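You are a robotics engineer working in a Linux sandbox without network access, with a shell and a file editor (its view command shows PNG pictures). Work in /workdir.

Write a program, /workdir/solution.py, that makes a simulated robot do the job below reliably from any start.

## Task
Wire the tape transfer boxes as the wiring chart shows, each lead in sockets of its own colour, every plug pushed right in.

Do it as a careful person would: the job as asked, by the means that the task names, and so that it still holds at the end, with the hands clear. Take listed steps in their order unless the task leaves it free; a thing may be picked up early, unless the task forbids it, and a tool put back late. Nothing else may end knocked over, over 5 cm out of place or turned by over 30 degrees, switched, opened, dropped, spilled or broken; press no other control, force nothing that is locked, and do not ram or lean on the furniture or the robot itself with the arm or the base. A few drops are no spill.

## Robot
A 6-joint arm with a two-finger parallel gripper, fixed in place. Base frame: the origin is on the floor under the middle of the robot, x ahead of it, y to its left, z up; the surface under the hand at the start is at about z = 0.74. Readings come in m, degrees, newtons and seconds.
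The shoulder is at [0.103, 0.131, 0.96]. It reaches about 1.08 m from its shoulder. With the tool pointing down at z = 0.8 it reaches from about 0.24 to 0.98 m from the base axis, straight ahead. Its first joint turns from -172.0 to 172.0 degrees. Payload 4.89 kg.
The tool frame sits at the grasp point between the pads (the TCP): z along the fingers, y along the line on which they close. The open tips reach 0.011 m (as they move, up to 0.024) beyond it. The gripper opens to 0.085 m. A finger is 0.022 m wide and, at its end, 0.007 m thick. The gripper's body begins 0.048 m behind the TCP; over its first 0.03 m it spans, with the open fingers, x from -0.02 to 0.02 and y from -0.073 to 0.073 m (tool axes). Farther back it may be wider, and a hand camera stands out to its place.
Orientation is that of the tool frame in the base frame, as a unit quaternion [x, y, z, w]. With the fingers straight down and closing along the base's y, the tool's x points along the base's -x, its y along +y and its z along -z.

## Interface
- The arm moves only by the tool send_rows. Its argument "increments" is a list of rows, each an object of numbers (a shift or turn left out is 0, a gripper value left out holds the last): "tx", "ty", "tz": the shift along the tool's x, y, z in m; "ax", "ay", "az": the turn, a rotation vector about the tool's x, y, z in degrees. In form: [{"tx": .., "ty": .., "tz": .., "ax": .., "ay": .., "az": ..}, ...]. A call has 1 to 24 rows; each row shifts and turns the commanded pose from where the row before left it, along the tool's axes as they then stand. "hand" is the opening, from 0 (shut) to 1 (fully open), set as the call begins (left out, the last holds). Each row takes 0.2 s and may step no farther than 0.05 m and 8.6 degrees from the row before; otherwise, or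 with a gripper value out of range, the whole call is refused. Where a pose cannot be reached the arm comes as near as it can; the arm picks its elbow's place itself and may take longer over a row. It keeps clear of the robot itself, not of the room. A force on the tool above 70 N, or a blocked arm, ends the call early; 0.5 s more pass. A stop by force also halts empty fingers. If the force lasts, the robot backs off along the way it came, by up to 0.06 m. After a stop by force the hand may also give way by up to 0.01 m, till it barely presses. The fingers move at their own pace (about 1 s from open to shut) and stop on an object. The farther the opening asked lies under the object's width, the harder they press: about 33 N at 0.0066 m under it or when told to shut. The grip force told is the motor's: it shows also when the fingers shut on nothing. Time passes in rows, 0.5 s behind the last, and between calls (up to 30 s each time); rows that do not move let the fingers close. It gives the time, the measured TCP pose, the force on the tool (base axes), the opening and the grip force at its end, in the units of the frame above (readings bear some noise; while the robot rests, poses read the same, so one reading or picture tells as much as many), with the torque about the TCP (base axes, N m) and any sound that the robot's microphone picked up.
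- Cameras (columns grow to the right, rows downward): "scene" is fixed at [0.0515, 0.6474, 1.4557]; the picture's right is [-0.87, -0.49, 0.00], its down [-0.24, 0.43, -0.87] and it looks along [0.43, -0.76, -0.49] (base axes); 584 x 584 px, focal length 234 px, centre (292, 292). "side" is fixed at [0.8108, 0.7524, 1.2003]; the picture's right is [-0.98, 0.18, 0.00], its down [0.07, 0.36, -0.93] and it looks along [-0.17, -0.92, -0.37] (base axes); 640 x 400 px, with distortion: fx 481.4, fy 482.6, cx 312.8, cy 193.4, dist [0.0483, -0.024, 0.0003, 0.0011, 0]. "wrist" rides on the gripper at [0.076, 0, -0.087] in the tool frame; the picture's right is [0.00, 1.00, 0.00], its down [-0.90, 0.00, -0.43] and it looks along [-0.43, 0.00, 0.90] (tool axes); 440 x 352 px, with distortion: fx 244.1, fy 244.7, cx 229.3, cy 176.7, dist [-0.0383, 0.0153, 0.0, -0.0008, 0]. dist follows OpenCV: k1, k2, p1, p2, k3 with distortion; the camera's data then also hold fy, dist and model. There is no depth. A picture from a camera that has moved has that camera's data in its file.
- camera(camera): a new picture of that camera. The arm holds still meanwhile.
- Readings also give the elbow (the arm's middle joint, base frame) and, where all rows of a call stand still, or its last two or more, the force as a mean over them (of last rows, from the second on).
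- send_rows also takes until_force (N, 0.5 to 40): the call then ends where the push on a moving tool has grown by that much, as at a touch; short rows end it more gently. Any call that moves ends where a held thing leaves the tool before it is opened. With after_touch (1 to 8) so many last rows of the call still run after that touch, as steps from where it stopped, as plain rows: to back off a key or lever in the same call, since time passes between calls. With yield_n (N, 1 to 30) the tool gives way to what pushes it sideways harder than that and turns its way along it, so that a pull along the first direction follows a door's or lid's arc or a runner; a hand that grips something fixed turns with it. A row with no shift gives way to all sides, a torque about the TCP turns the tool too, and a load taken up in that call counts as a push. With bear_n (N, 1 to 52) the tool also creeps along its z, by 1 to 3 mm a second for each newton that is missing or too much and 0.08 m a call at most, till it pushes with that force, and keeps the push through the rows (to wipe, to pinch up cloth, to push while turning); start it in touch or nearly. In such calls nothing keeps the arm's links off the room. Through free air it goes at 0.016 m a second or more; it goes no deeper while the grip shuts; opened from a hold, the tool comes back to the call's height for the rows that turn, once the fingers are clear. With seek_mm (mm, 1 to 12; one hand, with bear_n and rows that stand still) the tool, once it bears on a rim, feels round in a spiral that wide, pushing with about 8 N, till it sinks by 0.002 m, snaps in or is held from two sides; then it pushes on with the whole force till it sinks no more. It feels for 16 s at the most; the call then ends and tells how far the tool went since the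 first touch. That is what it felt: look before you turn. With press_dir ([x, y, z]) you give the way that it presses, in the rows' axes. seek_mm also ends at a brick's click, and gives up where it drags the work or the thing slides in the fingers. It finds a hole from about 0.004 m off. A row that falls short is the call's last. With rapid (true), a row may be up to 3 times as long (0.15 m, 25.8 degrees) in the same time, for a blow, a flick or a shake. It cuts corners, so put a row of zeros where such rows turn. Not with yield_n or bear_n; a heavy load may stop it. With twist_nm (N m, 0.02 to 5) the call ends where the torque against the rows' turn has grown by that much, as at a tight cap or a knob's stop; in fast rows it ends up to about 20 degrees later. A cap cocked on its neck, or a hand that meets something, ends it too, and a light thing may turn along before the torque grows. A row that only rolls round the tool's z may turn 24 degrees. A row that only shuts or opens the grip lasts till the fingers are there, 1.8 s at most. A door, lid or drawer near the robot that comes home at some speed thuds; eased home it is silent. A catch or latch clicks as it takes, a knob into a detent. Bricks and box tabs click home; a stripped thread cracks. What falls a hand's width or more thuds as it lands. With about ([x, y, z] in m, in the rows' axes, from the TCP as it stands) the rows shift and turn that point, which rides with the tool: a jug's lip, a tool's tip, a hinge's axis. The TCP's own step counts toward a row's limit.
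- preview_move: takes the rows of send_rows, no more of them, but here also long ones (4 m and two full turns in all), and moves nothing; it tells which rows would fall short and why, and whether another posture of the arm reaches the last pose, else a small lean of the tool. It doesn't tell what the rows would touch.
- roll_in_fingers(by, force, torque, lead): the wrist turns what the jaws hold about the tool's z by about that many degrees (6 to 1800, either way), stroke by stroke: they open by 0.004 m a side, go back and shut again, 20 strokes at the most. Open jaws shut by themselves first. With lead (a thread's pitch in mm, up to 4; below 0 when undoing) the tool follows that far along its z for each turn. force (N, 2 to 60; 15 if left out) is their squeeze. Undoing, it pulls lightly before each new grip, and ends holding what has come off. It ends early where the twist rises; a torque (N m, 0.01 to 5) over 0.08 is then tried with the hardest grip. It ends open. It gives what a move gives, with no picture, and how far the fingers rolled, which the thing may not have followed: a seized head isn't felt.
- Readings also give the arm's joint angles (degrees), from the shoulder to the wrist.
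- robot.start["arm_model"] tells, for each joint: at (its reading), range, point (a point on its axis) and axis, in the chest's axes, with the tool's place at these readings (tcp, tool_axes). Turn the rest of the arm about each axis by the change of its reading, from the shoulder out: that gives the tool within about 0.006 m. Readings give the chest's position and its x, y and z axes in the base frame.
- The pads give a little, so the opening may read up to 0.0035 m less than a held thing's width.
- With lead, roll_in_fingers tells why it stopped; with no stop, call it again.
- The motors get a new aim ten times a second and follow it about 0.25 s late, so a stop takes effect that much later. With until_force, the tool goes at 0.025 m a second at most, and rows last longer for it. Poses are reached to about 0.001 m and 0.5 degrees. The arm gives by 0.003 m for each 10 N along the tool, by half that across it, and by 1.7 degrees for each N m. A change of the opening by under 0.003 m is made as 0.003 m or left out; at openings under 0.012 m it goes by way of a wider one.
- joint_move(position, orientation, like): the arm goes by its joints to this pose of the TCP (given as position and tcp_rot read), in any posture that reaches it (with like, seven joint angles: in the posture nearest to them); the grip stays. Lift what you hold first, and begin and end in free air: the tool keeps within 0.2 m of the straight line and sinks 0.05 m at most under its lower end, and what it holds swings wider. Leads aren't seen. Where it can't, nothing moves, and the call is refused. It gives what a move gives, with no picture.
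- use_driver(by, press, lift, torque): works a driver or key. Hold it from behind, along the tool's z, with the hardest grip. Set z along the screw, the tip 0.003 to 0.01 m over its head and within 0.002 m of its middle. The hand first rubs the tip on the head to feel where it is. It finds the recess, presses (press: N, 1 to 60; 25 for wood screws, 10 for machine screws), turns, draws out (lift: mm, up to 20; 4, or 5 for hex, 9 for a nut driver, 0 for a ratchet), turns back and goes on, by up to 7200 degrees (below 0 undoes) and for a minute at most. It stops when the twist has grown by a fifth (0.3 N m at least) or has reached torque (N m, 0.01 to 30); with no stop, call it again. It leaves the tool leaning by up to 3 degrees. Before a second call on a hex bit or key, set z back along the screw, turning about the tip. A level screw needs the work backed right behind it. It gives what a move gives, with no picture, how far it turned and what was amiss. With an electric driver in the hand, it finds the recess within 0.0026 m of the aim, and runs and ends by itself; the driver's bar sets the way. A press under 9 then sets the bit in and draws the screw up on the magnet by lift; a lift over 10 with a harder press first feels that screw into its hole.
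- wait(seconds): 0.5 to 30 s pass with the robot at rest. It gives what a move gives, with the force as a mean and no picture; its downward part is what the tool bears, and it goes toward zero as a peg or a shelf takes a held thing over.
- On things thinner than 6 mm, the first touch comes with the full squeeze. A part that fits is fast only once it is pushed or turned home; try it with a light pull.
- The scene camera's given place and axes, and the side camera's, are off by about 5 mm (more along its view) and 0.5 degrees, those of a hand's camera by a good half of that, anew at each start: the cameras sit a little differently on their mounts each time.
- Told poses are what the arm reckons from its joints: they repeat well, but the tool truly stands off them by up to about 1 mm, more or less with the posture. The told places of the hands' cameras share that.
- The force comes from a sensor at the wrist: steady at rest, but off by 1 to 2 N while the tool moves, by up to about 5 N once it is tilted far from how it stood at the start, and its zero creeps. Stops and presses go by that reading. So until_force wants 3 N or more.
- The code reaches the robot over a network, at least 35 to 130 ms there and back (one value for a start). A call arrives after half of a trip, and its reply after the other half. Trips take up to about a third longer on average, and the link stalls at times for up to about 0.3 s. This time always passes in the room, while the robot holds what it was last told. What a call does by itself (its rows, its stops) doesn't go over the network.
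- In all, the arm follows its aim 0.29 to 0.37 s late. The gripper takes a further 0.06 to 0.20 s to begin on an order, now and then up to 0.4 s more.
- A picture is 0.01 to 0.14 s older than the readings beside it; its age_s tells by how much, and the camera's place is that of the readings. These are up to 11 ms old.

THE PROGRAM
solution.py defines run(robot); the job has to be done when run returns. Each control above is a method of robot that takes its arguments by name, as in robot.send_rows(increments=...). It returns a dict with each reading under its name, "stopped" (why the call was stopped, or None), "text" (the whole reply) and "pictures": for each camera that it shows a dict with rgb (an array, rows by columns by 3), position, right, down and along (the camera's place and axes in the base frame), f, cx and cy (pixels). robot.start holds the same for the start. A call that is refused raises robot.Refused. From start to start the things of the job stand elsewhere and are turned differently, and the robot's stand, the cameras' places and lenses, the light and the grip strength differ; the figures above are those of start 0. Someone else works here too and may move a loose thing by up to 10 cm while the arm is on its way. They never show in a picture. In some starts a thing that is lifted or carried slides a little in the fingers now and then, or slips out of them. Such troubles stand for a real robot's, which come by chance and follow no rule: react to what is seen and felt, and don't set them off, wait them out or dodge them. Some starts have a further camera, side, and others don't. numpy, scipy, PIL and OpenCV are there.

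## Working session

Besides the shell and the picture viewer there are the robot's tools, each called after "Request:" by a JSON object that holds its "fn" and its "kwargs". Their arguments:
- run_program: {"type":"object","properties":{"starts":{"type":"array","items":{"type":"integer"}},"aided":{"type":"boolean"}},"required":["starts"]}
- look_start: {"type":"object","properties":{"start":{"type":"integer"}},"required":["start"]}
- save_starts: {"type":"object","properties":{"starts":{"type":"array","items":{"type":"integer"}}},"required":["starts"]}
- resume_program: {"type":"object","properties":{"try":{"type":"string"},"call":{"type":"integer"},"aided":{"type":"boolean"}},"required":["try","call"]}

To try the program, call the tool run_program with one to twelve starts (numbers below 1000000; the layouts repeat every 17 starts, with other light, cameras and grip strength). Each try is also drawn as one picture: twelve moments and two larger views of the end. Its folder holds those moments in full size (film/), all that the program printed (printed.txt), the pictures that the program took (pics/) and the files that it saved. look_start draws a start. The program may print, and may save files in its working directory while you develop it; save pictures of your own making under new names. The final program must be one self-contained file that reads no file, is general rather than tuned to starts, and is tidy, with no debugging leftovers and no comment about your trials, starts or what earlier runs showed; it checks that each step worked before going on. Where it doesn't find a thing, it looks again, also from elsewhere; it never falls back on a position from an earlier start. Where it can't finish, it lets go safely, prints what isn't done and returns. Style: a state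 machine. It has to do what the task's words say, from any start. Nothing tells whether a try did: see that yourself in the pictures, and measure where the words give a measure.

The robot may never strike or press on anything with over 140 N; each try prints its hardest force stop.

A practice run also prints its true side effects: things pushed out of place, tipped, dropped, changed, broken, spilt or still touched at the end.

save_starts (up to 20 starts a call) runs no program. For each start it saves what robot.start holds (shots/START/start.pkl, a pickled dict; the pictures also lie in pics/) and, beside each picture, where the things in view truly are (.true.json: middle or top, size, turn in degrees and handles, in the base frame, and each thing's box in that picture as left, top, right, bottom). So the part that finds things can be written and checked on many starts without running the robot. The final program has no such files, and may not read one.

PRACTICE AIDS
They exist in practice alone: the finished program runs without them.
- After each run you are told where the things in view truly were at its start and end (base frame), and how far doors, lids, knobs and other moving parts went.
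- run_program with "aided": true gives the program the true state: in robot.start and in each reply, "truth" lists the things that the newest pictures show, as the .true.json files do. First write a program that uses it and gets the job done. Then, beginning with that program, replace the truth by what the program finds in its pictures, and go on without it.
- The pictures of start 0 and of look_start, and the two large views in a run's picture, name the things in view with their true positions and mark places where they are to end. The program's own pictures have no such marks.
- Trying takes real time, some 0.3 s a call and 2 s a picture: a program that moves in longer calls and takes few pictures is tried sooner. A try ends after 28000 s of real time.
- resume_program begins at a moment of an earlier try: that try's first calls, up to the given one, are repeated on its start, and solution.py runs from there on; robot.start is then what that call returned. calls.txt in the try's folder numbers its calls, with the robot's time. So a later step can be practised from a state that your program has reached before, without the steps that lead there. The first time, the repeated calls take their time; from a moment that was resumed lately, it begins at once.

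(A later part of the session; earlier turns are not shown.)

```bash
cd /workdir && cat src/40_leads.py
```

```text
# ---------------------------------------------------------------- plugs and cords

@dataclass(eq=False)
class Plug:
    colour: str
    centre: np.ndarray          # the middle of its body
    axis: np.ndarray            # towards its pin
    score: float = 1.0          # how well the pictures show it; 0 if only its cord tells where it is
    socket: int = None

    def at(self, along):
        return self.centre + np.multiply.outer(along, self.axis)

    @property
    def yaw(self):
        return yaw_of(self.axis)

    @property
    def pitch(self):
        return float(np.degrees(np.arcsin(self.axis[2])))

    def same_as(self, other):
        return (self.colour == other.colour and np.linalg.norm(self.centre - other.centre) < 0.008
                and self.axis @ other.axis > 0.95)


@dataclass(eq=False)
class Lead:
    plugs: tuple
    cord: np.ndarray            # points from the first plug to the second
    cost: float                 # how badly the pictures bear it out
    margin: float = np.inf      # how much worse they bear out any other pairing

    @property
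    def colour(self):
        return self.plugs[0].colour

    @property
    def loose(self):
        return [plug for plug in self.plugs if plug.socket is None]

    @property
    def doubtful(self):
        return self.margin < 12 or any(plug.score < 0.74 for plug in self.plugs)


class Tints:
    """How much of each lead colour a view shows over the bench top, from 0 to about 1."""

    def __init__(self, view):
        def greyness(rgb):
            return (0.7 * rgb[..., 0] + 0.3 * rgb[..., 2] + 20) / (rgb[..., 1] + 20)

        self.view = view
        pixels = np.mgrid[:view.rgb.shape[0], :view.rgb.shape[1]][::-1].transpose(1, 2, 0)
        x, y, _ = view.on_plane(pixels, 2, 0.0).transpose(2, 0, 1)
        self.valid = (view.clear(pixels) & (x < 0.002) & (y > BENCH_RIGHT - 0.005)).astype(np.float32)
        top = np.median(view.rgb[(self.valid > 0) & (y < BENCH_LEFT)], axis=0).astype(np.float32)
        scale = view.lens[0, 0] / view.centre[2]
        ground = np.maximum(cv2.medianBlur(view.rgb, int(0.055 * scale) | 1),
                            cv2.morphologyEx(view.rgb, cv2.MORPH_OPEN, np.ones((int(0.028 * scale) | 1,) * 2)))
        rgb, ground = view.rgb.astype(np.float32), ground.astype(np.float32)
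        r, g, b = ((rgb - ground) / top).transpose(2, 0, 1)
        bright = np.maximum(np.minimum(r + b - g, 1.3 * b), 0)
        yellow = np.maximum(g - b, 0) / 0.65
        red = np.maximum(r - g - 0.35 * np.abs(g - b) - 0.3 * bright, 0) / 0.7
        plain = np.clip(2 - cv2.dilate(np.maximum(red, yellow), np.ones((5, 5))) / 0.2, 0, 1)
        grey = np.clip(cv2.GaussianBlur(greyness(rgb) - greyness(ground), (0, 0), 0.6), 0, 0.12)
        white = (bright * np.clip(2 - red / 0.2, 0, 1) + 5 * grey * plain) / np.clip(2 * (255 / top.mean() - 1), 0.35, 0.9)
        self.maps = {YELLOW: np.minimum(yellow, 1.1), RED: np.minimum(red, 1.1), WHITE: np.minimum(white, 1.1)}

    def sample(self, points, image):
        return cv2.remap(image, self.view.project(points).astype(np.float32), None, cv2.INTER_LINEAR)

    def sight(self, colour, plugs):
        """The part of the picture that neither these plugs nor leads of another colour hide."""
        sight = self.valid * (np.maximum(*(self.maps[other] for other in COLOURS if other != colour)) < 0.45)
        for plug in plugs:
            scale = self.view.lens[0, 0] / np.linalg.norm(plug.centre - self.view.centre)
            for back, front, width in ((-0.009, 0.009, 0.013), (-0.026, -0.009, 0.007)):
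                ends = np.rint(8 * self.view.project(plug.at(np.array([back, front])))).clip(-1e5, 1e5).astype(int).tolist()
                cv2.line(sight, *ends, 0, max(round(width * scale), 1), shift=3)
        return sight


class Volume:
    """The space over the bench top, with the colour that several views agree on at each place."""

    CORNER = np.array([-0.45, -0.48, 0.002])
    CELL = np.array([0.0015, 0.0015, 0.004])
    SHAPE = (300, 760, 15)

    def __init__(self, tints):
        total = np.zeros((self.SHAPE[2], *self.SHAPE[:2], 4), np.float32)
        for tint in tints:
            view = tint.view
            layers = np.dstack([np.minimum(tint.maps[colour] / 0.7, 1) for colour in COLOURS] + [tint.valid])
            layers[..., :3] *= layers[..., 3:]
            first, last = np.clip((view.centre[1] + np.array([-0.4, 0.4]) - self.CORNER[1]) / self.CELL[1],
                                  0, self.SHAPE[1]).astype(int)
            for level in range(self.SHAPE[2]):
                corner = self.CORNER + self.CELL * (0, first, level) - view.centre
                warp = view.lens @ view.rot @ np.c_[LEFT * self.CELL, AHEAD * self.CELL, corner]
                total[level, :, first:last] += cv2.warpPerspective(
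                    layers, warp, (last - first, self.SHAPE[0]), flags=cv2.INTER_LINEAR | cv2.WARP_INVERSE_MAP)
        self.seen = total[..., 3] > 0.5
        self.seen[:, -4:] = True
        total[:, -4:] = 0
        self.tint = {colour: total[..., k] / np.maximum(total[..., 3], 1) for k, colour in enumerate(COLOURS)}

    def index(self, points):
        cells = np.clip(np.rint((points - self.CORNER) / self.CELL).astype(int), 0, np.array(self.SHAPE) - 1)
        return cells[..., 2], cells[..., 0], cells[..., 1]

    def shows(self, plug, unseen):
        """How much of a plug's back and of the start of its cord shows; what is out of view counts as `unseen`."""
        index = self.index(plug.at(np.linspace(-0.008, -0.03, 8)))
        return np.where(self.seen[index], self.tint[plug.colour][index], unseen).mean()

    def lumps(self, colour):
        """Places that are about as thick as a plug and of this colour, the thickest first."""
        thick = np.array([cv2.blur(level, (7, 7)) - 0.5 * cv2.blur(level, (21, 21)) for level in self.tint[colour]])
        best = thick.max(0)
        rows, columns = np.nonzero((best == cv2.dilate(best, np.ones((9, 9)))) & (best > 0.3))
        places = self.CORNER + self.CELL * np.c_[rows, columns, thick[:, rows, columns].argmax(0)]
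        return [place for place in places[np.argsort(-best[rows, columns])] if place[0] > BENCH_FRONT - 0.02 and place[1] < BENCH_LEFT]


@functools.cache
def plug_outline(colour):
    """Places (along, across) on and round a plug, how much of its colour each should show, and their weights."""
    along, across = np.mgrid[-36:36.1:0.25, -16:16.1:0.25]
    radius = np.interp(along, [-21.6, -21.5, -13.1, -13, 13, 13.1, 16.5, 16.6, 28.5, 28.6],
                       [2, 2.75, 4, 6, 6, 4.5, 4.5, 1.6, 1.6, 0])
    shade = (np.abs(across) < radius) * np.where(along > 13, 0.45 * (colour == WHITE) * (along < 16.5), 1.0)
    weight = np.where(np.abs(across) < radius + 3.5, 1.0, 0.4) * np.where((along > 13) & (np.abs(across) < radius), 0.4, 1.0)
    return [values[40:-40:8, 24:-24:8].ravel() for values in (along / 1000, across / 1000, cv2.GaussianBlur(shade, (0, 0), 4), weight)]


def plug_points(view, poses):
    """The places of the outline, facing the view, for plugs at these poses (x, y, z, yaw, pitch)."""
    along, across, _, _ = plug_outline(WHITE)
    yaw, pitch = np.radians(poses[:, 3:].T)
    axes = np.c_[np.cos(yaw) * np.cos(pitch), np.sin(yaw) * np.cos(pitch), np.sin(pitch)]
    sideways = unit(np.cross(axes, poses[:, :3] - view.centre))
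    return poses[:, None, :3] + along[:, None] * axes[:, None] + across[:, None] * sideways[:, None]


def fit_plug(tints, colour, place, yaws, others=(), slides=(0,), shifts=(0,)):
    """The plug that best matches the views near `place`, or None if they don't show the place.

    The fit starts from the best of the given yaws, slides along the plug and shifts across it.
    """
    around = place + 0.009 * np.array([[AHEAD, -AHEAD, LEFT, -LEFT]])
    tints = sorted((tint for tint in tints if tint.sample(around, tint.valid).min() > 0.99),
                   key=lambda tint: np.linalg.norm(tint.view.centre - place))[:3]
    if not tints:
        return None
    if len(tints) == 1:
        place = tints[0].view.on_plane(tints[0].view.project(place), 2, PLUG_RADIUS)
    sights = [tint.sight(colour, others) for tint in tints]
    _, _, outline, weights = plug_outline(colour)
    mean = np.average(outline, weights=weights)
    spread = np.average((outline - mean) ** 2, weights=weights)
    poses = np.array([[*(place + slide * heading(yaw) + shift * heading(yaw + 90)), yaw, 0]
                      for yaw in yaws for slide in slides for shift in shifts])
    pose = poses[np.argmax(sum(tint.sample(plug_points(tint.view, poses), tint.maps[colour] * sight) @ ((outline - mean) * weights)
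                               for tint, sight in zip(tints, sights)))]
    steps = np.diag([0.0005, 0.0005, 0.0008, 1.5, 2.0])
    for _ in range(10):
        leeway = np.array([0.012, 20]) / (40 if len(tints) == 1 or pose[2] < 0.004 else 1)
        slopes, misses, scores = [steps[[2, 4]] / leeway[:, None]], [(pose[[2, 4]] - (PLUG_RADIUS, 0)) / leeway], []
        for tint, sight in zip(tints, sights):
            points = plug_points(tint.view, np.r_[[pose], pose + steps, pose - steps])
            seen, valid = tint.sample(points, tint.maps[colour]), weights * (tint.sample(points[:1], sight)[0] > 0.9)
            inside, outside = (seen[0][(valid > 0) & part] for part in (outline > 0.85, outline < 0.05))
            if min(len(inside), len(outside)) < 20:
                continue
            floor = np.percentile(outside, 35)
            gain = np.median(inside) - floor
            miss = (seen[0] - floor) / max(gain, 0.3) - outline
            weight = np.sqrt(valid) / np.hypot(0.25, miss)
            slopes.append(((seen[1:6] - seen[6:]) * weight / (2 * max(gain, 0.3))).T)
            misses.append(miss * weight)
            scores.append((1 - np.average(np.minimum(miss ** 2, 0.3), weights=valid) / spread,
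                           min(len(inside) / np.sum(outline > 0.85), len(outside) / np.sum(outline < 0.05) + 0.1)))
        if not scores:
            return None
        change = np.linalg.lstsq(np.concatenate(slopes), -np.concatenate(misses), rcond=None)[0]
        pose = pose + steps @ np.clip(1.3 * change, -5, 5)
        if np.abs(change).max() < 0.05:
            break
    likeness, shares = np.array(scores).T
    score = np.average(likeness, weights=shares) * min(1, shares.max() / 0.75)
    return Plug(colour, pose[:3], turn(UP, pose[3]) @ turn(LEFT, -pose[4]) @ AHEAD, float(score))


def follow_cord(volume, plug, length):
    """Follow the cord from a plug, by a beam search.

    For each stride it gives the candidates' (points, directions, costs, parents).
    """
    tint = volume.tint[plug.colour]
    bends, climbs = (grid.ravel() for grid in np.meshgrid(np.radians([-24, -15, -8, -3, 0, 3, 8, 15, 24]),
                                                          [0.0, -0.004, 0.004]))
    effort = 2.0 * bends ** 2 + 20 * np.abs(climbs)
    points, yaws, costs = plug.at(PLUG_TAIL)[None], np.radians([plug.yaw + 180]), np.zeros(1)
    strides = [(points, yaws, costs, [0])]
    while len(strides) * STRIDE < length:
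        yaws = (yaws[:, None] + bends).ravel()
        parents = np.repeat(np.arange(len(points)), len(bends))
        points = points[parents] + np.c_[STRIDE * np.cos(yaws), STRIDE * np.sin(yaws), np.tile(climbs, len(points))]
        lowest = np.interp(len(strides) * STRIDE, [0, 0.1], [0.002 if plug.socket is None else 0.038, 0.002])
        points[:, 2] = np.clip(0.002 + points[:, 2] // 0.004 * 0.004, lowest, 0.058)
        index = volume.index(points)
        costs = (costs[:, None] + effort).ravel() + 1 - np.where(volume.seen[index], tint[index], 0.6) + 2 * points[:, 2]
        order = np.argsort(costs)
        cells = np.floor(np.c_[points / 0.004, yaws % (2 * np.pi) / 0.3][order]) @ (1, 1e3, 1e6, 1e8)
        keep = order[np.sort(np.unique(cells, return_index=True)[1])[:400]]
        points, yaws, costs = points[keep], yaws[keep], costs[keep]
        strides.append((points, yaws, costs, parents[keep]))
    return strides


def cord_path(strides, count, index):
    """The points that lead to candidate `index` after `count` strides."""
    points = []
    for candidates, _, _, parents in strides[count::-1]:
        points.append(candidates[index])
        index = parents[index]
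    return points[::-1]


def join_cords(first, second):
    """The best way in which two followed cords meet head on, at a lead's length: (points, cost)."""
    half, best = round(CORD_LENGTH / 2 / STRIDE), (np.inf,)
    for n, m in ((half + k // 2, half + (k + 1) // 2) for k in range(-4, 5)):
        (p, a, c, _), (q, b, d, _) = first[n], second[m]
        gap = cdist(p / (0.004, 0.004, 0.012), q / (0.004, 0.004, 0.012))
        costs = c[:, None] + d + gap + 5 * (1 + np.cos(a[:, None] - b)) + (((n + m) * STRIDE - CORD_LENGTH) / 0.01) ** 2
        best = min(best, (costs.min(), n, m, *np.unravel_index(costs.argmin(), costs.shape)))
    cost, n, m, i, j = best
    return np.array(cord_path(first, n, i) + cord_path(second, m, j)[::-1]), float(cost)


def lead_to_hidden_plug(volume, plug):
    """The lead from this plug, supposing that the other one is hidden where the cord ends."""
    strides = follow_cord(volume, plug, CORD_LENGTH)
    costs = strides[-1][2]
    cord = np.array(cord_path(strides, len(strides) - 1, costs.argmin()))
    axis = heading(yaw_of(cord[-1] - cord[-4]))
    return Lead((plug, Plug(plug.colour, cord[-1] - PLUG_TAIL * axis, axis, 0.0)), cord, float(costs.min()))


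def loose_plugs(tints, volume, colour, seated, count):
    """The plugs of a colour that lie about, with a few doubtful ones, the surest first."""
    def apart(place, plugs, distance):
        return all(np.linalg.norm(place - plug.centre) > distance for plug in plugs)

    def doubt(plug):
        return follow_cord(volume, plug, 0.06)[-1][2].min() - 10 * plug.score

    def neighbours(place, but=None):
        return [plug for plug in found + seated if plug is not but and plug.score > 0.55 and np.linalg.norm(plug.centre - place) < 0.06]

    def search(place):
        others = neighbours(place)
        plug = fit_plug(tints, colour, place, range(0, 360, 15), others, np.arange(-3, 4) * 0.004, (-0.005, 0, 0.005))
        if plug and plug.score > 0.25:
            plug = min(plug, fit_plug(tints, colour, plug.centre, [plug.yaw + 180], others, (-0.004, 0, 0.004)) or plug, key=doubt)
            if apart(plug.centre, seated, 0.022) and apart(plug.centre, [p for p in found if p.score > plug.score - 0.1], 0.0095):
                found[:] = [other for other in found if apart(other.centre, [plug], 0.0095)] + [plug]

    found, tries = [], 0
    for place in volume.lumps(colour):
        if tries < 3 * count + 8 and apart(place, seated, 0.024) and apart(place, found, 0.008):
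            tries += 1
            search(place)
    if sum(plug.score > 0.8 for plug in found) < count:
        for plug in [plug for plug in found if 0.55 < plug.score < 0.85]:
            for side in (90, -90):
                search(plug.centre + 0.013 * heading(plug.yaw + side))
    for k in 2 * [k for k, plug in enumerate(found) if neighbours(plug.centre, plug) and plug.score < 0.9]:
        plug = found[k]
        found[k] = fit_plug(tints, colour, plug.centre, [plug.yaw], neighbours(plug.centre, plug)) or plug
    return sorted((plug for plug in found if plug.score > 0.4), key=lambda plug: -plug.score)[:count + 2]


def pairings(plugs, options, count):
    """All choices of up to `count` of the possible leads that share no plug and leave out no seated one."""
    if not plugs:
        yield []
        return
    if plugs[0].socket is None:
        yield from pairings(plugs[1:], options, count)
    for lead in options if count else ():
        if lead.plugs[0] is plugs[0] and (lead.plugs[1] in plugs or not lead.plugs[1].score):
            for rest in pairings([plug for plug in plugs if plug not in lead.plugs], options, count - 1):
                yield [lead] + rest


def find_leads(tints, volume, seated, chart, earlier, ignored):
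    """Find the loose plugs, and tell by the cords which plugs belong together.

    `earlier` are the leads as last known; a lead is likelier where it lies much as it did.
    """
    @functools.cache
    def followed(plug):
        return follow_cord(volume, plug, CORD_LENGTH / 2 + 0.03)

    @functools.cache
    def misfit(lead):
        moved = min((sum(min(np.linalg.norm(new.centre - old.centre) / 0.06, 1) for new, old in zip(lead.plugs, ends))
                     for known in earlier if known.colour == lead.colour
                     for ends in (known.plugs, known.plugs[::-1])), default=0)
        return min(lead.cost, 60) + 8 * moved - 30 - sum(30 * plug.score or -10 for plug in lead.plugs)

    def joined(a, b):
        return Lead((a, b), *join_cords(followed(a), followed(b)))

    leads = [joined(seated[i], seated[j]) for i, j in chart if i in seated and j in seated]
    for colour in COLOURS:
        done = [plug for lead in leads if lead.colour == colour for plug in lead.plugs]
        plugs = [plug for plug in seated.values() if plug.colour == colour and plug not in done]
        wanted = SOCKET_COLOURS.count(colour) - len(done)
        if wanted:
            plugs += [plug for plug in loose_plugs(tints, volume, colour, done + plugs, wanted - len(plugs))
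                      if not ignored(plug)]
        options = [joined(a, b) for a, b in itertools.combinations(plugs, 2) if b.socket is None]
        options += [lead_to_hidden_plug(volume, plug) for plug in plugs if plug.score > 0.72
                    and not any(plug in lead.plugs and misfit(lead) < -55 for lead in options)]
        choices = sorted(((sum(map(misfit, choice)), choice) for choice in pairings(plugs, options, wanted // 2)),
                         key=lambda entry: entry[0])
        for lead in choices[0][1] if choices else ():
            lead.margin = next((total for total, choice in choices if lead not in choice), np.inf) - choices[0][0]
            leads.append(lead)
    return leads
```

```bash
cd /workdir && cat src/50_plan.py; cat dev/rec.py; cat dev/ed.py
```

```text
# ---------------------------------------------------------------- room for the fingers

def lead_of(plug, leads):
    """The plug's partner, and the cord from the plug to it."""
    lead = next(lead for lead in leads if plug in lead.plugs)
    return (lead.plugs[1], lead.cord) if plug is lead.plugs[0] else (lead.plugs[0], lead.cord[::-1])


def plug_balls(plug):
    """Balls (x, y, z, radius) that fill a plug."""
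    return np.c_[plug.at(np.array([-18, -9, -3, 3, 9, 17, 22, 27]) / 1000), np.array([4, 6, 6, 6, 6, 3, 2, 2]) / 1000]


def cord_balls(cord):
    return np.c_[cord, np.full(len(cord), CORD_RADIUS)]


def obstacles(leads, plug=None, skip=(0, 8)):
    """Balls that fill all leads, but for the plug and a stretch of its cord."""
    balls = []
    for lead in leads:
        cord = np.delete(lead_of(plug, leads)[1], np.s_[skip[0]:skip[1]], axis=0) if plug in lead.plugs else lead.cord
        balls += [cord_balls(cord)] + [plug_balls(other) for other in lead.plugs if other is not plug or skip[0]]
    return np.concatenate(balls)


def finger_room(point, yaw, opening, balls):
    """How far the balls keep from fingers that come down on `point`; below 0 they are in the way.

    Cords only have to keep from the fingertips: they give way to the wider parts above.
    """
    along, across, height = ((balls[:, :3] - point) @ turn(UP, yaw)).T
    rigid, tilt = balls[:, 3] > CORD_RADIUS, np.radians(GRIP_TILT)
    up_finger = height * np.cos(tilt) - np.minimum(along, 0) * np.sin(tilt) + 0.6 * balls[:, 3]
    half_width = opening / 2 + np.interp(up_finger * rigid, [0.027, 0.0355, 0.0495], [0.007, 0.014, 0.032])
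    lean = np.maximum(height, 0) * np.tan(tilt) * rigid
    ahead, aside = np.abs(along + lean / 2) - 0.011 - lean / 2, np.abs(across) - half_width
    gap = np.hypot(np.maximum(ahead, 0), np.maximum(aside, 0)) + np.minimum(np.maximum(ahead, aside), 0) - balls[:, 3]
    return float(np.min(gap[height > -0.014], initial=0.05))


def crosses(points, balls, distance):
    """Whether any of the points comes this near to a ball, as seen from above."""
    return bool(np.any(cdist(points[:, :2], balls[:, :2]) - balls[:, 3] < distance))


# ---------------------------------------------------------------- taking hold

@dataclass(eq=False)
class Grasp:
    """A way to take hold of a plug. Only a square one is good for plugging it in."""
    plug: Plug
    along: float                # how far ahead of the plug's middle, along plug and cord
    point: np.ndarray
    yaw: float
    cost: float
    square: bool = False
    opening: float = None
    rot: np.ndarray = None

    @property
    def on_cord(self):
        return self.along < PLUG_TAIL


def fitted(grasp, balls, openings):
    """Give a grasp the widest of the openings that has room; the tighter it is, the more it costs."""
    if grasp.point[2] < 0.012:
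        grasp.point[2] = PLUG_RADIUS
    for grasp.opening in openings:
        room = finger_room(grasp.point, grasp.yaw, grasp.opening, balls)
        if room > 0.0025:
            break
    grasp.cost += np.interp(room, [-0.012, -0.002, 0.001, 0.004], [4, 2, 0.2, 0])
    return grasp


def plug_grasps(plug, leads):
    balls = obstacles(leads, plug)
    for along, twist, backward in itertools.product((0, -0.005, 0.006, -0.011, 0.012, -0.016), (0, -15, 15, -30, 30), (0, 180)):
        yaw = wrap(plug.yaw + twist + backward)
        if abs(yaw) < MAX_YAW:
            square = -0.006 < along <= 0 and abs(twist) < 20 and not backward and plug.centre[2] < 0.0095
            cost = 0.4 * (not square) + 15 * abs(along) + abs(twist) / 150 + abs(yaw) / 1000
            yield fitted(Grasp(plug, along, plug.at(along), yaw, cost, square), balls, np.add((0.024, 0.02, 0.017), abs(twist) / 2500))


def cord_grasps(plug, leads):
    """Grasps along the cord. Where it has run beside one of its colour, it may be the other one."""
    cord = lead_of(plug, leads)[1]
    alike = np.concatenate([lead.cord for lead in leads if lead.colour == plug.colour])
    confusion = np.cumsum((cdist(cord[:, :2], alike[:, :2]) < 0.007).sum(1) > 3)
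    for k in range(2 if plug.score else 6, len(cord) // 2):
        x, y, z = cord[k]
        if z < 0.03 and x > BENCH_FRONT + 0.03 and y < BENCH_LEFT - 0.01:
            grasp = Grasp(plug, PLUG_TAIL - k * STRIDE, np.array([x, y, z - 0.008]), wrap(2 * yaw_of(cord[k - 2] - cord[k + 2])) / 2,
                          1 + 0.025 * k + 0.07 * confusion[k] + 15 * z)
            yield fitted(grasp, obstacles(leads, plug, (max(k - 5, 0), k + 6)), (0.02, 0.016, 0.012))


def choose_grasp(arm, plug, leads, tried):
    """The best way to take a loose plug that the arm reaches: squarely, else askew, else by its cord.

    `tried` are the places at which it was taken in vain as it now lies.
    """
    grasps = [*(plug_grasps(plug, leads) if plug.score else ()), *cord_grasps(plug, leads)]
    for grasp in grasps:
        grasp.cost += sum(0.45 for point in tried if np.linalg.norm((point - grasp.point)[:2]) < 0.02)
    options = [(grasp.cost + 0.6 * bool(roll) + 0.4 * (tilt < GRIP_TILT) + 0.003 * (roll + abs(tilt - GRIP_TILT)), grasp, tilt, roll)
               for grasp in grasps for tilt, roll in ((GRIP_TILT, 0), (26, 0), (GRIP_TILT, 8), (GRIP_TILT, 16), (8, 0))]
    for cost, grasp, tilt, roll in sorted(options, key=lambda option: option[0])[:300]:
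        rot = turn(AHEAD, roll) @ tool_axes(grasp.yaw, tilt)
        position = holding(grasp.point, rot)
        if hand_fits(position, rot) and arm.bend(position + 0.03 * UP, rot) > 12:
            return replace(grasp, cost=cost, rot=rot, square=grasp.square and not roll and tilt >= GRIP_TILT)
    return None


# ---------------------------------------------------------------- laying a plug aside

@dataclass(eq=False)
class Shift:
    """Where the fingers take a grasped plug or cord, and how the plug will lie then."""
    point: np.ndarray
    swing: float
    plug: Plug
    cost: float
    blocked: bool = False       # by something that the fingers have to rise over


def placings(grasp, cord):
    """Ways to lay down a plug that is held by its body, pointing the way its cord comes."""
    plug, pivot = grasp.plug, cord[26]
    held_yaw = grasp.yaw if abs(wrap(grasp.yaw - plug.yaw)) < 90 else wrap(grasp.yaw + 180)
    for x, y in itertools.product(np.arange(-0.24, -0.055, 0.015), plug.centre[1] + np.arange(-0.12, 0.121, 0.008)):
        spot = np.array([x, y, PLUG_RADIUS])
        swing = np.clip(grasp.yaw + np.clip(yaw_of(spot - pivot), -45, 45) - held_yaw, -100, 100) - grasp.yaw
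        axis = heading(held_yaw + swing)
        pushed = max(np.linalg.norm(plug.centre - pivot) - np.linalg.norm(spot - pivot), 0)
        yield Shift(spot + grasp.along * axis, swing, Plug(plug.colour, spot, axis), 0.1 * pushed)


def pulls(grasp, cord):
    """Ways to draw a plug after its cord. It follows the cord's track, or the hand where that is near."""
    plug, k = grasp.plug, round((PLUG_TAIL - grasp.along) / STRIDE)
    backward, stiff = yaw_of(cord[k + 2] - cord[k - 2]), max(1 - k / 15, 0)
    for aside, length in itertools.product(range(-45, 46, 15), np.arange(0.02, 0.151, 0.01)):
        pull = length * heading(backward + aside)
        track = np.r_[[cord[k] + pull], cord[k::-1], [plug.at(PLUG_TIP)]]
        ends = along_path(track, np.array([0.02, -0.02]) - grasp.along)
        ahead, behind = (1 - stiff) * ends + stiff * (plug.at(np.array([0.02, -0.02])) + pull)
        spot = np.r_[(ahead + behind)[:2] / 2, PLUG_RADIUS]
        slack = (0.006 - 0.08 * grasp.along) * unit(pull)
        yield Shift(grasp.point + pull + slack, 0.0, Plug(plug.colour, spot, heading(yaw_of(ahead - behind))), abs(aside) / 10000)


def choose_shift(arm, grasp, leads, coming, avoided):
    """The best way to bring the held plug clear of all leads and of the cords to come.

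    `coming` holds (weight, balls) for those cords, and `avoided` places where it was of no use before.
    """
    partner, cord = lead_of(grasp.plug, leads)
    balls = obstacles(leads, grasp.plug, (0, 20 - round(grasp.along / STRIDE)))
    raised = balls[balls[:, 2] + balls[:, 3] > 0.0095]
    side = np.sign(grasp.plug.centre[1] - partner.centre[1])
    tether = np.inf if partner.socket is None else CORD_LENGTH + grasp.along
    shifts = [shift for shift in (pulls if grasp.on_cord else placings)(grasp, cord)
              if np.linalg.norm(shift.point - partner.at(PLUG_TAIL)) < tether - 0.01
              and shift.point[0] > BENCH_FRONT + 0.02 and shift.plug.centre[0] > BENCH_FRONT + 0.06
              and all(BENCH_RIGHT + 0.035 < y < BENCH_LEFT - 0.03 for y in (shift.point[1], shift.plug.centre[1]))]
    for shift in shifts:
        spot, yaw = shift.plug.centre, shift.plug.yaw
        room = min(finger_room(shift.plug.at(along), yaw, 0.02, balls) for along in (-0.01, 0.014))
        shift.blocked = crosses(np.linspace(grasp.point, shift.point, 16)[3:], raised, 0.009)
        shift.cost += 0.2 * np.linalg.norm(shift.point - grasp.point) - 2 * min(room, 0.008) - min(room, 0.016)
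        shift.cost += 0.012 * shift.blocked + 0.4 * max(0.03 - side * (spot - partner.centre)[1], 0)
        shift.cost += sum(0.015 for place in avoided if np.linalg.norm((place - spot)[:2]) < 0.02)
        shift.cost -= sum(weight * min(finger_room(spot, yaw, READY_OPENING, bow), 0.016) for weight, bow in coming)
    for shift in sorted(shifts, key=lambda shift: shift.cost):
        rot = turn(UP, shift.swing) @ grasp.rot
        position = holding(shift.point, rot)
        if (hand_fits(position, rot) and arm.bend(position + 0.03 * UP, rot) > 15
                and arm.bend(shift.plug.centre + 0.05 * UP, tool_axes(np.clip(shift.plug.yaw, -60, 60), GRIP_TILT)) > 30):
            return shift
    return Shift(grasp.point, 0.0, grasp.plug, 0.0)


# ---------------------------------------------------------------- which plug next

@dataclass(eq=False)
class Move:
    """A plug, a socket for it, and what putting it there would lead to."""
    plug: Plug
    partner: Plug
    socket: int
    far_socket: int
    cost: float
    cord: np.ndarray = None
    final_cord: np.ndarray = None
    buried: list = None


def plug_in(sockets, k):
    """The plug as it sits in socket `k`."""
    return Plug(SOCKET_COLOURS[k], sockets[k] + (PIN_DEPTH - PLUG_TIP) * AHEAD, AHEAD, socket=k)


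def likely_cord(a, b):
    """Balls along the V that the cord will make between two plugs, of which the first is seated."""
    t = np.linspace(0, 1, 35)[:, None]
    blend = np.hstack([(1 - t) ** 3, 3 * t * (1 - t) ** 2, 3 * t * t * (1 - t), t ** 3])
    p, s = a.at(PLUG_TAIL), b.centre if b.socket is None else b.at(PLUG_TAIL)
    q, r = p - 0.05 * AHEAD, s - 0.05 * AHEAD * (b.socket is not None)
    across = 0.033 * np.sign(s[1] - p[1]) * LEFT
    for x in np.arange(min(p[0], s[0]), -0.4, -0.005):
        apex = np.array([x, (p[1] + s[1]) / 2, 0.02])
        cord = np.r_[blend @ [p, q, apex - across, apex], blend @ [apex, apex + across, r, s]]
        if path_lengths(cord)[-1] > CORD_LENGTH + 0.01 * (1 if b.socket is None else -1):
            break
    return np.concatenate([cord_balls(cord)] + [plug_balls(plug) for plug in (a, b) if plug.socket is not None])


def left_and_right(lead):
    """The plugs of a loose lead, as seen from its bend."""
    half = len(lead.cord) // 2
    first, second = (leg.mean(0) - lead.cord[half] for leg in (lead.cord[:half], lead.cord[half:]))
    return lead.plugs if np.cross(second, first)[2] > 0 else lead.plugs[::-1]


def open_moves(leads, chart, sockets):
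    """The moves that the chart allows. They cost the more, the farther they make the leads travel.

    A seated plug whose cord hangs over its own partner may change to the lead's other socket.
    """
    far_end = {i: j for pair in chart for i, j in (pair, pair[::-1])}
    taken = {plug.socket for lead in leads for plug in lead.plugs}
    for lead in leads:
        if len(lead.loose) == 1:
            plug = lead.loose[0]
            seated, cord = lead_of(plug, leads)
            yield Move(plug, seated, far_end[seated.socket], seated.socket, 0.0)
            if covered([plug], np.r_[plug_balls(seated), cord_balls(cord[len(cord) // 2:])])[0] > 0.6:
                yield Move(seated, plug, far_end[seated.socket], seated.socket, 0.7)
    for colour in COLOURS:
        loose = [left_and_right(lead) for lead in leads if lead.colour == colour and len(lead.loose) == 2]
        free = [pair for pair in chart if SOCKET_COLOURS[pair[0]] == colour and not taken & set(pair)]
        ways = [(sum((plug.centre[1] - sockets[k][1]) ** 2 for ends, pair in zip(loose, order) for plug, k in zip(ends, pair)), order)
                for order in itertools.permutations(free, min(len(free), len(loose)))]
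        for n, (a, b) in enumerate(loose[:len(free)]):
            for i, j in free:
                cost = 0.6 + 30 * (min(travel for travel, order in ways if order[n] == (i, j)) - min(ways)[0])
                yield from (Move(a, b, i, j, cost), Move(b, a, j, i, cost))


def covered(plugs, balls):
    """For each plug, how surely the balls would keep the fingers from it, from 0 to 1."""
    return np.array([np.clip(0.7 - finger_room(plug.centre, plug.yaw, READY_OPENING, balls) / 0.018, 0, 1) for plug in plugs])


def weigh_move(move, leads, sockets, grasps):
    """Add to a move's cost how much it would get in the way of the moves after it."""
    plug, partner, home = move.plug, move.partner, plug_in(sockets, move.socket)
    others = [other for lead in leads if plug not in lead.plugs for other in lead.loose]
    move.cord = likely_cord(home, partner)
    move.final_cord = likely_cord(home, plug_in(sockets, move.far_socket))
    cover = covered(others, move.cord)
    move.buried = [other for other, part in zip(others, cover) if part > 0.45 and grasps[other] and not grasps[other].on_cord]
    move.cost += np.maximum(cover, 0.5 * covered(others, move.final_cord)).sum()
    if partner.socket is None:
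        side = np.sign(sockets[move.socket][1] - sockets[move.far_socket][1])
        move.cost += np.interp(side * (home.centre[1] - partner.centre[1]), [0.01, 0.045, 0.08], [2.5, 0.7, 0])
        forward, sideways, _ = np.abs(home.centre - plug.centre)
        shoved = replace(partner, centre=partner.centre + forward * max(1 - sideways / 0.12, 0) * AHEAD)
        move.cost += covered([shoved], obstacles(leads, partner, (0, None)))[0] * (plug.socket is None)
    cord = lead_of(plug, leads)[1]
    dragged = sum(len(lead.loose) for lead in leads if plug not in lead.plugs and crosses(cord, cord_balls(lead.cord), 0.003))
    move.cost += (2 + 2 * dragged) * abs(plug.centre[1] - home.centre[1]) - 0.3 * home.centre[1]
    move.cost += 0.7 * grasps[plug].cost + 1.5 * any(plug in lead.plugs and lead.doubtful for lead in leads)


import pickle as _pk, time as _tm, re
np.set_printoptions(precision=2,suppress=True,linewidth=200,legacy='1.25')
class _Rec:
    def __init__(s,r):
        s._r=r; s.start=r.start; s.Refused=r.Refused; s.f=open('log.pkl','wb'); _pk.dump(('start',{},r.start),s.f); s.n=0
    def __getattr__(s,name):
        fn=getattr(s._r,name)
        def call(**kw):
            out=fn(**kw); s.n+=1; _pk.dump((name,kw,{k:v for k,v in out.items() if k not in('pictures','truth')}),s.f); s.f.flush(); return out
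        return call
_lf=open('log.txt','w'); _df=open('dump.pkl','wb')
def _fmt(a):
    if isinstance(a,(float,np.floating)): return f'{a:.4g}'
    if isinstance(a,(tuple,list)): return '('+' '.join(map(_fmt,a))+')'
    return str(a)
def note(*a):
    _lf.write(' '.join(map(_fmt,a))+'\n'); _lf.flush()
def _plain(o):
    if isinstance(o,(Plug,Lead,Grasp,View)): return {'_':type(o).__name__,**{k:_plain(v) for k,v in o.__dict__.items()}}
    if isinstance(o,(list,tuple)): return [_plain(v) for v in o]
    if isinstance(o,dict): return {k:_plain(v) for k,v in o.items()}
    return o
def show_leads(L): return ' | '.join(f'{l.colour[0]} c{l.cost:.0f}'+(f' m{l.margin:.0f}' if l.margin<1e3 else '')+' '+' '.join(f'#{p.socket}' if p.socket is not None else f'{p.centre[1]*1000:.0f}/{p.score:.2f}' for p in l.plugs) for l in L)
def dump(kind,views,job,extra=None):
    st={k:_plain(v) for k,v in job.__dict__.items() if k not in('robot','arm','coming','tints') and not callable(v)}
    a=job.arm
    _pk.dump(dict(kind=kind,n=job.robot.n,views=_plain(views),job=st,extra=_plain(extra),truth=a.reply.get('truth'),arm=dict(axes=a.axes,origin=a.origin,mount=a.mount,aim=a.aim,aim_rot=a.aim_rot,position=a.position,rot=a.rot)),_df); _df.flush()
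    if kind=='survey': note('leads',show_leads(job.leads))
_run=run
def run(robot):
    t=_tm.time()
    try: _run(_Rec(robot))
    finally: note('real',_tm.time()-t)
Job.MAX_ROUNDS=45
def edit(p,*pairs):
    s=open(p).read()
    for a,b in pairs:
        assert s.count(a)==1,(p,a,s.count(a))
        s=s.replace(a,b)
    open(p,'w').write(s)
def between(p,a,b):
    s=open(p).read(); i=s.index(a); return s[i:s.index(b,i)]
H,A,B,C,L,P,J=('/workdir/src/'+f for f in('00_head.py','10_arm.py','20_bench.py','30_chart.py','40_leads.py','50_plan.py','60_job.py'))
```

```bash
cd /workdir && cat src/20_bench.py src/30_chart.py; df -h /workdir | tail -1; du -sh runs; ls runs | tail -20
```

```text
# ---------------------------------------------------------------- the boxes

def colour_strength(rgb):
    """How strongly each pixel shows each of the three colours."""
    r, g, b = rgb.astype(np.float32).transpose(2, 0, 1)
    low, high = np.minimum(np.minimum(r, g), b), np.maximum(np.maximum(r, g), b)
    return {YELLOW: np.minimum(r, g) - b,
            RED: r - np.maximum(g, b) - np.maximum(g - b, 0),
            WHITE: low - 0.5 * (high - low)}


def round_spots(view):
    """Small round spots of colour, placed at the sockets' height: (points, colours)."""
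    points, colours = [], []
    for colour, strength in colour_strength(view.rgb).items():
        spot = cv2.GaussianBlur(strength, (0, 0), 2.2) - cv2.GaussianBlur(strength, (0, 0), 5)
        smooth = cv2.GaussianBlur(strength, (0, 0), 3)
        xx, yy, xy = (cv2.Sobel(smooth, -1, *order) for order in ((2, 0), (0, 2), (1, 1)))
        peak = (spot == cv2.dilate(spot, np.ones((9, 9)))) & (spot > (12 if colour == WHITE else 4))
        pixels = np.argwhere(peak & (xx * yy - xy * xy > 0.13 * (xx + yy) ** 2))[:, ::-1]
        if len(pixels):
            points += list(view.on_plane(pixels, 2, SOCKET_Z)[:, :2])
            colours += [colour] * len(pixels)
    return np.array(points).reshape(-1, 2), np.array(colours)


def match_socket_row(view):
    """Find the row of sockets in a view: (sockets matched, origin, yaw), or None if in doubt."""
    points, colours = round_spots(view)
    wanted = np.array(SOCKET_COLOURS)
    same = wanted[:, None] == colours[None]
    fits = []
    for i, j in itertools.permutations(range(len(points)), 2):
        if colours[i] == WHITE or not 0.06 < np.linalg.norm(points[i] - points[j]) < 0.35:
            continue
        left = unit(points[i] - points[j])
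        ahead = np.array([left[1], -left[0]])
        across, along = (points - points[i]) @ ahead, (points - points[i]) @ left
        near = np.abs(across) < 0.008
        if near.sum() < 4 or ahead @ (points[i] - view.centre[:2]) < 0:
            continue
        for k in np.flatnonzero(same[:, i]):
            miss = np.hypot(along[near] - (SOCKET_Y - SOCKET_Y[k])[:, None], across[near])
            miss = np.where(same[:, near], miss, 1.0).min(1)
            fits.append((np.maximum(0, 1 - (miss / 0.01) ** 2).sum(), points[i] - left * SOCKET_Y[k], yaw_of(ahead)))
    if not fits:
        return None
    score, origin, yaw = max(fits, key=lambda fit: fit[0])
    rival = max((s for s, o, y in fits if np.linalg.norm(o - origin) > 0.03 or abs(wrap(y - yaw)) > 10), default=0)
    return (score, origin, yaw) if score > max(6.5, rival + 2) else None


def upright_grid(x, ys, zs):
    """Points on a plane parallel to the box fronts: a row for each z, a column for each y."""
    y, z = np.meshgrid(ys, zs)
    return np.stack([np.full_like(y, x), y, z], -1)


def see_socket(view, place, reach):
    """The pixel of the socket's hole within `reach` of `place`, or None."""
    cell, radius = 0.0004, 17
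    if not view.clear(view.project(place + 0.012 * np.array([LEFT, -LEFT, UP, -UP]))).all():
        return None
    half = radius + round(reach / cell)
    steps = np.arange(-half, half + 1) * cell
    patch = view.resample(upright_grid(place[0], place[1] + steps, place[2] + steps))[..., 0].astype(np.float32)
    distance = np.hypot(*np.mgrid[-radius:radius + 1, -radius:radius + 1]).astype(np.float32)
    disc = distance <= radius
    ring = np.clip((distance - 4) / 5, 0, 1)
    ring = (ring - ring[disc].mean()) * disc
    inner = np.s_[radius:-radius, radius:-radius]
    contrast = cv2.filter2D(patch, -1, ring / np.linalg.norm(ring))[inner]
    total, squares = (cv2.filter2D(p, -1, disc.astype(np.float32))[inner] for p in (patch, patch * patch))
    likeness = contrast / np.sqrt(squares - total ** 2 / disc.sum() + 25 * disc.sum())
    row, col = np.unravel_index(np.argmax(contrast * likeness * (likeness > 0)), contrast.shape)
    if likeness[row, col] < 0.7 or not (0 < row < len(contrast) - 1 and 0 < col < len(contrast) - 1):
        return None
    shift = [at + 0.5 * (a - c) / min(a - 2 * b + c, -1e-6) - (half - radius) for at, (a, b, c) in
             ((col, contrast[row, col - 1:col + 2]), (row, contrast[row - 1:row + 2, col]))]
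    return view.project(place + cell * np.array([0.0, *shift]))


def survey_sockets(arm, views, sockets):
    """Fit the bench frame, the camera's mounting error and the sockets' places to the views.

    Sets the first two in `arm`; returns the places and how often each socket was seen.
    """
    seen = [(view, k, see_socket(view, sockets[k], 0.008)) for view in views for k in range(len(sockets))
            if np.linalg.norm(sockets[k] - view.centre) < 0.33]
    seen = [entry for entry in seen if entry[2] is not None]

    def unpack(p):
        places = np.c_[p[26:], SOCKET_Y + p[10:26], np.full(len(sockets), SOCKET_Z)]
        return arm.axes @ turn(UP, np.degrees(p[3])), arm.origin + p[:3], p[4:10], places

    def errors(p):
        axes, origin, mount, places = unpack(p)
        for view in views:
            view.place(axes, origin, mount)
        misses = [(view.project(places[k] - HOLE_SEEN_LOW * UP) - pixel) / 0.4 for view, k, pixel in seen]
        return np.r_[np.ravel(misses), p[:4] / 0.03, p[4:7] / 0.006, p[7:10] / 0.003, p[10:] / 0.002]

    fit = least_squares(errors, np.r_[np.zeros(4), arm.mount, np.zeros(2 * len(sockets))],
                        loss="soft_l1", x_scale=0.002).x
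    miss = np.linalg.norm(errors(fit)[:2 * len(seen)].reshape(-1, 2), axis=1)
    axes, origin, arm.mount, places = unpack(fit)
    arm.set_frame(axes, origin)
    return places, np.bincount(np.array([k for _, k, _ in seen], int)[miss < 4], minlength=len(sockets))


# ---------------------------------------------------------------- the wiring chart

def shifted(image, columns):
    out = np.zeros_like(image)
    out[:, :image.shape[1] - columns] = image[:, columns:]
    return out


def read_chart(view):
    """The pairs of sockets that the chart joins, or None if it can't be read.

    The chart draws the socket row to scale, and a line that drops from each socket's dot,
    runs across and rises to its partner. It is read at a pixel to the millimetre.
    """
    chart = view.resample(upright_grid(CHART_X, np.arange(0.55, -0.35, -0.001), np.arange(0.36, 0.08, -0.001)))
    dot = cv2.getStructuringElement(cv2.MORPH_ELLIPSE, (7, 7))
    dots = {}
    for colour, strength in colour_strength(chart).items():
        solid = cv2.morphologyEx(strength, cv2.MORPH_OPEN, dot)
        dots[colour] = np.sqrt(np.maximum(cv2.GaussianBlur(solid, (0, 0), 3) - cv2.GaussianBlur(solid, (0, 0), 8), 0))
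    best = (0.0, None, None)
    for scale in np.arange(520, 800, 2):
        offsets = np.round((SOCKET_Y[0] - SOCKET_Y) * scale).astype(int)
        fit = sum(shifted(dots[colour], offset) for colour, offset in zip(SOCKET_COLOURS, offsets))[:-110]
        row, first = np.unravel_index(np.argmax(fit), fit.shape)
        if fit[row, first] > best[0] and first + offsets[-1] < fit.shape[1]:
            best = (fit[row, first], row, first + offsets)
    _, row, columns = best
    if row is None or sum(dots[colour][row, at] > 2 for colour, at in zip(SOCKET_COLOURS, columns)) < 14:
        return None

    blue = cv2.GaussianBlur(chart[..., 2].astype(np.float32), (0, 0), 0.7)
    paper = cv2.morphologyEx(blue, cv2.MORPH_CLOSE, np.ones((15, 15)))
    darkness = cv2.dilate(1 - blue / (paper + 1), np.ones((7, 7)))[row + 22:]
    for ink in (darkness > level for level in (0.16, 0.11, 0.22, 0.08)):
        depths = [int(np.argmin(ink[:, at])) - 6 for at in columns]
        pairs = [(i, j) for i, j in itertools.combinations(range(len(columns)), 2)
                 if SOCKET_COLOURS[i] == SOCKET_COLOURS[j] and min(depths[i], depths[j]) >= 0
                 and abs(depths[i] - depths[j]) <= 4 and ink[(depths[i] + depths[j]) // 2, columns[i]:columns[j]].all()]
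        if sorted(k for pair in pairs for k in pair) == list(range(len(columns))):
            return pairs
    return None
/dev/vda        252G  4.7G   77G   6% /
3.2G	runs
010_start7
011_start0
012_start0
013_start17
013_start20
014_start18
014_start22
014_start25
014_start29
014_start34
014_start37
016_start37
017_start40
017_start43
017_start44
017_start45
017_start47
017_start48
017_start49
017_start50
```

```bash
cd /workdir/dev && cat ps.py ca.py && python ps.py 017 | head -40; grep -n -A2 -E "^  push" ../runs/017_start40/log.txt | cut -c1-200 | head -70
```

```text
from lib import *
R=[]
for r in sorted(glob.glob(f'/workdir/runs/{sys.argv[1]}*')):
    run=r.split('/')[-1]; L=log(run); d=dumps(run,'survey',[0])[0]; A,O=d['arm']['axes'],d['arm']['origin']; so=d['job']['sockets']
    for i,(n,kw,o) in enumerate(L):
        if kw.get('yield_n') and kw['until_force']<37:
            Rm=A.T@S.Rotation.from_quat(o['tcp_rot']).as_matrix(); p=A.T@(np.array(o['position'])-O)+Rm@S.GRIP_AT; k=np.argmin(abs(so[:,1]-p[1]))
            o0=L[i-1][2]; R0=A.T@S.Rotation.from_quat(o0['tcp_rot']).as_matrix()
            R.append((int(run.split('t')[-1]),k,(p[0]-so[k][0])*1000+28.5,-(A.T@o['contact_force'])[0],(A.T@o['wrist_torque'])[1],np.degrees(np.arcsin(R0[0,2])),np.degrees(np.arcsin(Rm[0,2])),bool(o['stopped']),'snap' in str(o.get('heard')),so[k][0]*1000))
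R=np.array(R,float)
print('start k depth F torque tilt0 tilt stopped snap sockx')
for r in R[R[:,1]>13]: print(' '.join(f'{x:.1f}' if j in(2,4,5,6,9) else f'{x:.0f}' for j,x in enumerate(r)))
o=R[R[:,1]<14]; print(len(o)); print(np.percentile(o[:,2:7],[0,5,50,95,100],axis=0),o[:,7:9].mean(0))
from lib import *
# ca.py run from to : raw calls in the bench frame
run=sys.argv[1]; L=log(run); d=dumps(run,'survey',[0])[0]; A,O=d['arm']['axes'],d['arm']['origin']
for i in range(int(sys.argv[2]),min(len(L),int(sys.argv[3])+1)):
    n,kw,o=L[i]
    if n=='send_rows':
        R=A.T@S.Rotation.from_quat(o['tcp_rot']).as_matrix()
        print(i,len(kw['increments']),' '.join(f'{a[:5]}={b:.2g}' for a,b in kw.items() if a not in('increments','press_dir')),np.round((A.T@(np.array(o['position'])-O)+R@S.GRIP_AT)*1000),'yaw',round(S.yaw_of(R[:,1])-90),np.round(A.T@o['contact_force'],1),np.round(A.T@o['wrist_torque'],1),round(o['opening']*1000,1),str(o['stopped'])[:18],o.get('heard') or '')
start k depth F torque tilt0 tilt stopped snap sockx
40 14 16.1 46 -3.5 19.8 20.5 0 1 -0.0
40 15 15.8 23 1.2 20.0 20.4 0 1 0.0
40 14 16.0 18 -0.1 19.6 20.5 0 1 -0.0
43 14 16.6 15 -0.2 19.9 21.4 0 1 0.0
43 15 15.2 25 -0.8 19.7 20.4 0 1 0.2
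44 14 14.9 1 -0.2 19.6 19.9 1 1 0.1
44 15 15.8 22 1.0 19.9 20.4 0 1 0.1
45 15 17.0 22 0.7 19.7 21.2 0 1 0.1
45 14 17.5 -3 -0.2 19.7 21.4 1 1 0.0
47 14 13.6 3 -0.0 20.3 19.5 1 0 0.1
47 15 17.5 6 -0.6 20.3 21.3 1 1 0.0
48 15 16.7 1 -0.1 19.6 21.8 1 1 0.3
48 14 11.1 4 -0.7 17.7 18.7 1 0 0.2
49 15 16.8 7 -2.0 19.8 20.8 1 1 0.0
49 14 16.5 1 -0.1 19.8 20.7 1 1 -0.0
50 15 17.1 12 -0.1 19.8 21.3 0 1 0.0
50 14 17.0 -1 -0.3 20.1 21.3 1 1 0.2
112
[[ 9.798 16.051  0.092 18.046 16.045]
 [13.161 18.588  0.17  19.424 17.569]
 [14.811 24.04   0.343 19.793 18.597]
 [16.561 28.097  0.533 20.217 19.249]
 [17.093 29.418  0.622 25.84  24.47 ]] [0.    0.982]
22:  push 12 tip [14.09  0.23 -0.34] F [ 4.88  0.93 -2.5 ] open 12.5 None {'snap': 1}
23-   felt 22.55 [0.49 0.07 0.2 ]
24-let_go 83.3 46
--
55:  push 14 tip [5.   0.38 0.53] F [ 0.21 -0.35  1.3 ] open 12 None {'snap': 2, 'pop': 1}
56-   felt 45.6 [10.96 -0.33 -0.5 ]
57-let_go 180.9 97
--
106:  push 13 tip [14.97  0.28 -0.24] F [ 3.89  1.21 -0.8 ] open 12.5 None {'snap': 3}
107-   felt 26.16 [ 0.5  -0.07  0.2 ]
108-let_go 361.2 196
--
124:  push 15 tip [16.38  0.51  1.25] F [10.67  1.37  0.  ] open 12 None {'snap': 4}
125-   felt 23.33 [-0.28 -0.   -0.6 ]
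126-let_go 414.6 225
--
142:  push 14 tip [16.43 -0.18  2.9 ] F [-0.15  3.68  1.3 ] open 12.5 None {'snap': 5}
143-   felt 17.82 [-0.21  0.35 -0.5 ]
144-let_go 469.6 252
--
160:  push 0 tip [13.04  0.42 -0.93] F [-1.57  5.65  0.2 ] open 12.5 None {'snap': 6}
161-   felt 27.78 [0.42 0.28 0.3 ]
162-let_go 517.8 279
--
193:  push 3 tip [13.54  0.16 -0.7 ] F [ 1.34  3.04 -1.9 ] open 12.5 None {'snap': 7}
194-   felt 24.04 [0.28 0.28 0.4 ]
195-let_go 613.3 331
--
226:  push 7 tip [14.87  0.52  0.07] F [ 3.81  2.98 -2.5 ] open 12.5 None {'snap': 8}
227-   felt 23.83 [0.42 0.14 0.2 ]
228-let_go 708.3 383
--
244:  push 10 tip [15.93  0.4  -0.39] F [ 3.32  1.92 -1.8 ] open 12.5 None {'snap': 9}
245-   felt 19.02 [0.35 0.07 0.5 ]
246-let_go 757.1 410
--
262:  push 11 tip [14.95  0.28 -0.39] F [ 3.75  0.36 -0.3 ] open 12.5 None {'snap': 10}
263-   felt 25.38 [0.49 0.07 0.3 ]
264-let_go 808.3 438
--
280:  push 8 tip [14.03  0.35 -0.34] F [ 4.45  2.63 -0.1 ] open 12.5 None {'snap': 11}
281-   felt 24.32 [0.49 0.07 0.4 ]
282-let_go 853 465
--
298:  push 9 tip [13.92  0.13 -0.88] F [ 2.75  3.61 -2.8 ] open 12.5 None {'snap': 12}
299-   felt 23.05 [0.42 0.   0.4 ]
300-let_go 904.9 493
--
331:  push 4 tip [12.5   0.42 -0.55] F [-0.07  1.77  1.  ] open 12 None {'snap': 13}
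332-   felt 24.32 [0.49 0.07 0.5 ]
333-let_go 996.8 545
--
349:  push 2 tip [13.51  0.37 -0.53] F [-0.57  4.38  0.6 ] open 12.5 None {'snap': 14}
350-   felt 23.26 [0.42 0.28 0.5 ]
351-let_go 1043 572
--
382:  push 6 tip [14.08  0.15 -1.07] F [1.05 2.76 0.  ] open 12.5 None {'snap': 15}
383-   felt 26.23 [0.28 0.28 0.1 ]
384-let_go 1126 623
--
400:  push 5 tip [15.78  0.52 -0.33] F [-1.2   0.92 -1.7 ] open 12.5 None {'snap': 16}
401-   felt 17.75 [0.28 0.14 0.2 ]
402-let_go 1176 651
--
418:  push 1 tip [14.11  0.24 -0.38] F [1.97 4.25 1.  ] open 12 None {'snap': 17}
419-   felt 22.55 [0.49 0.21 0.5 ]
420-let_go 1229 679
```

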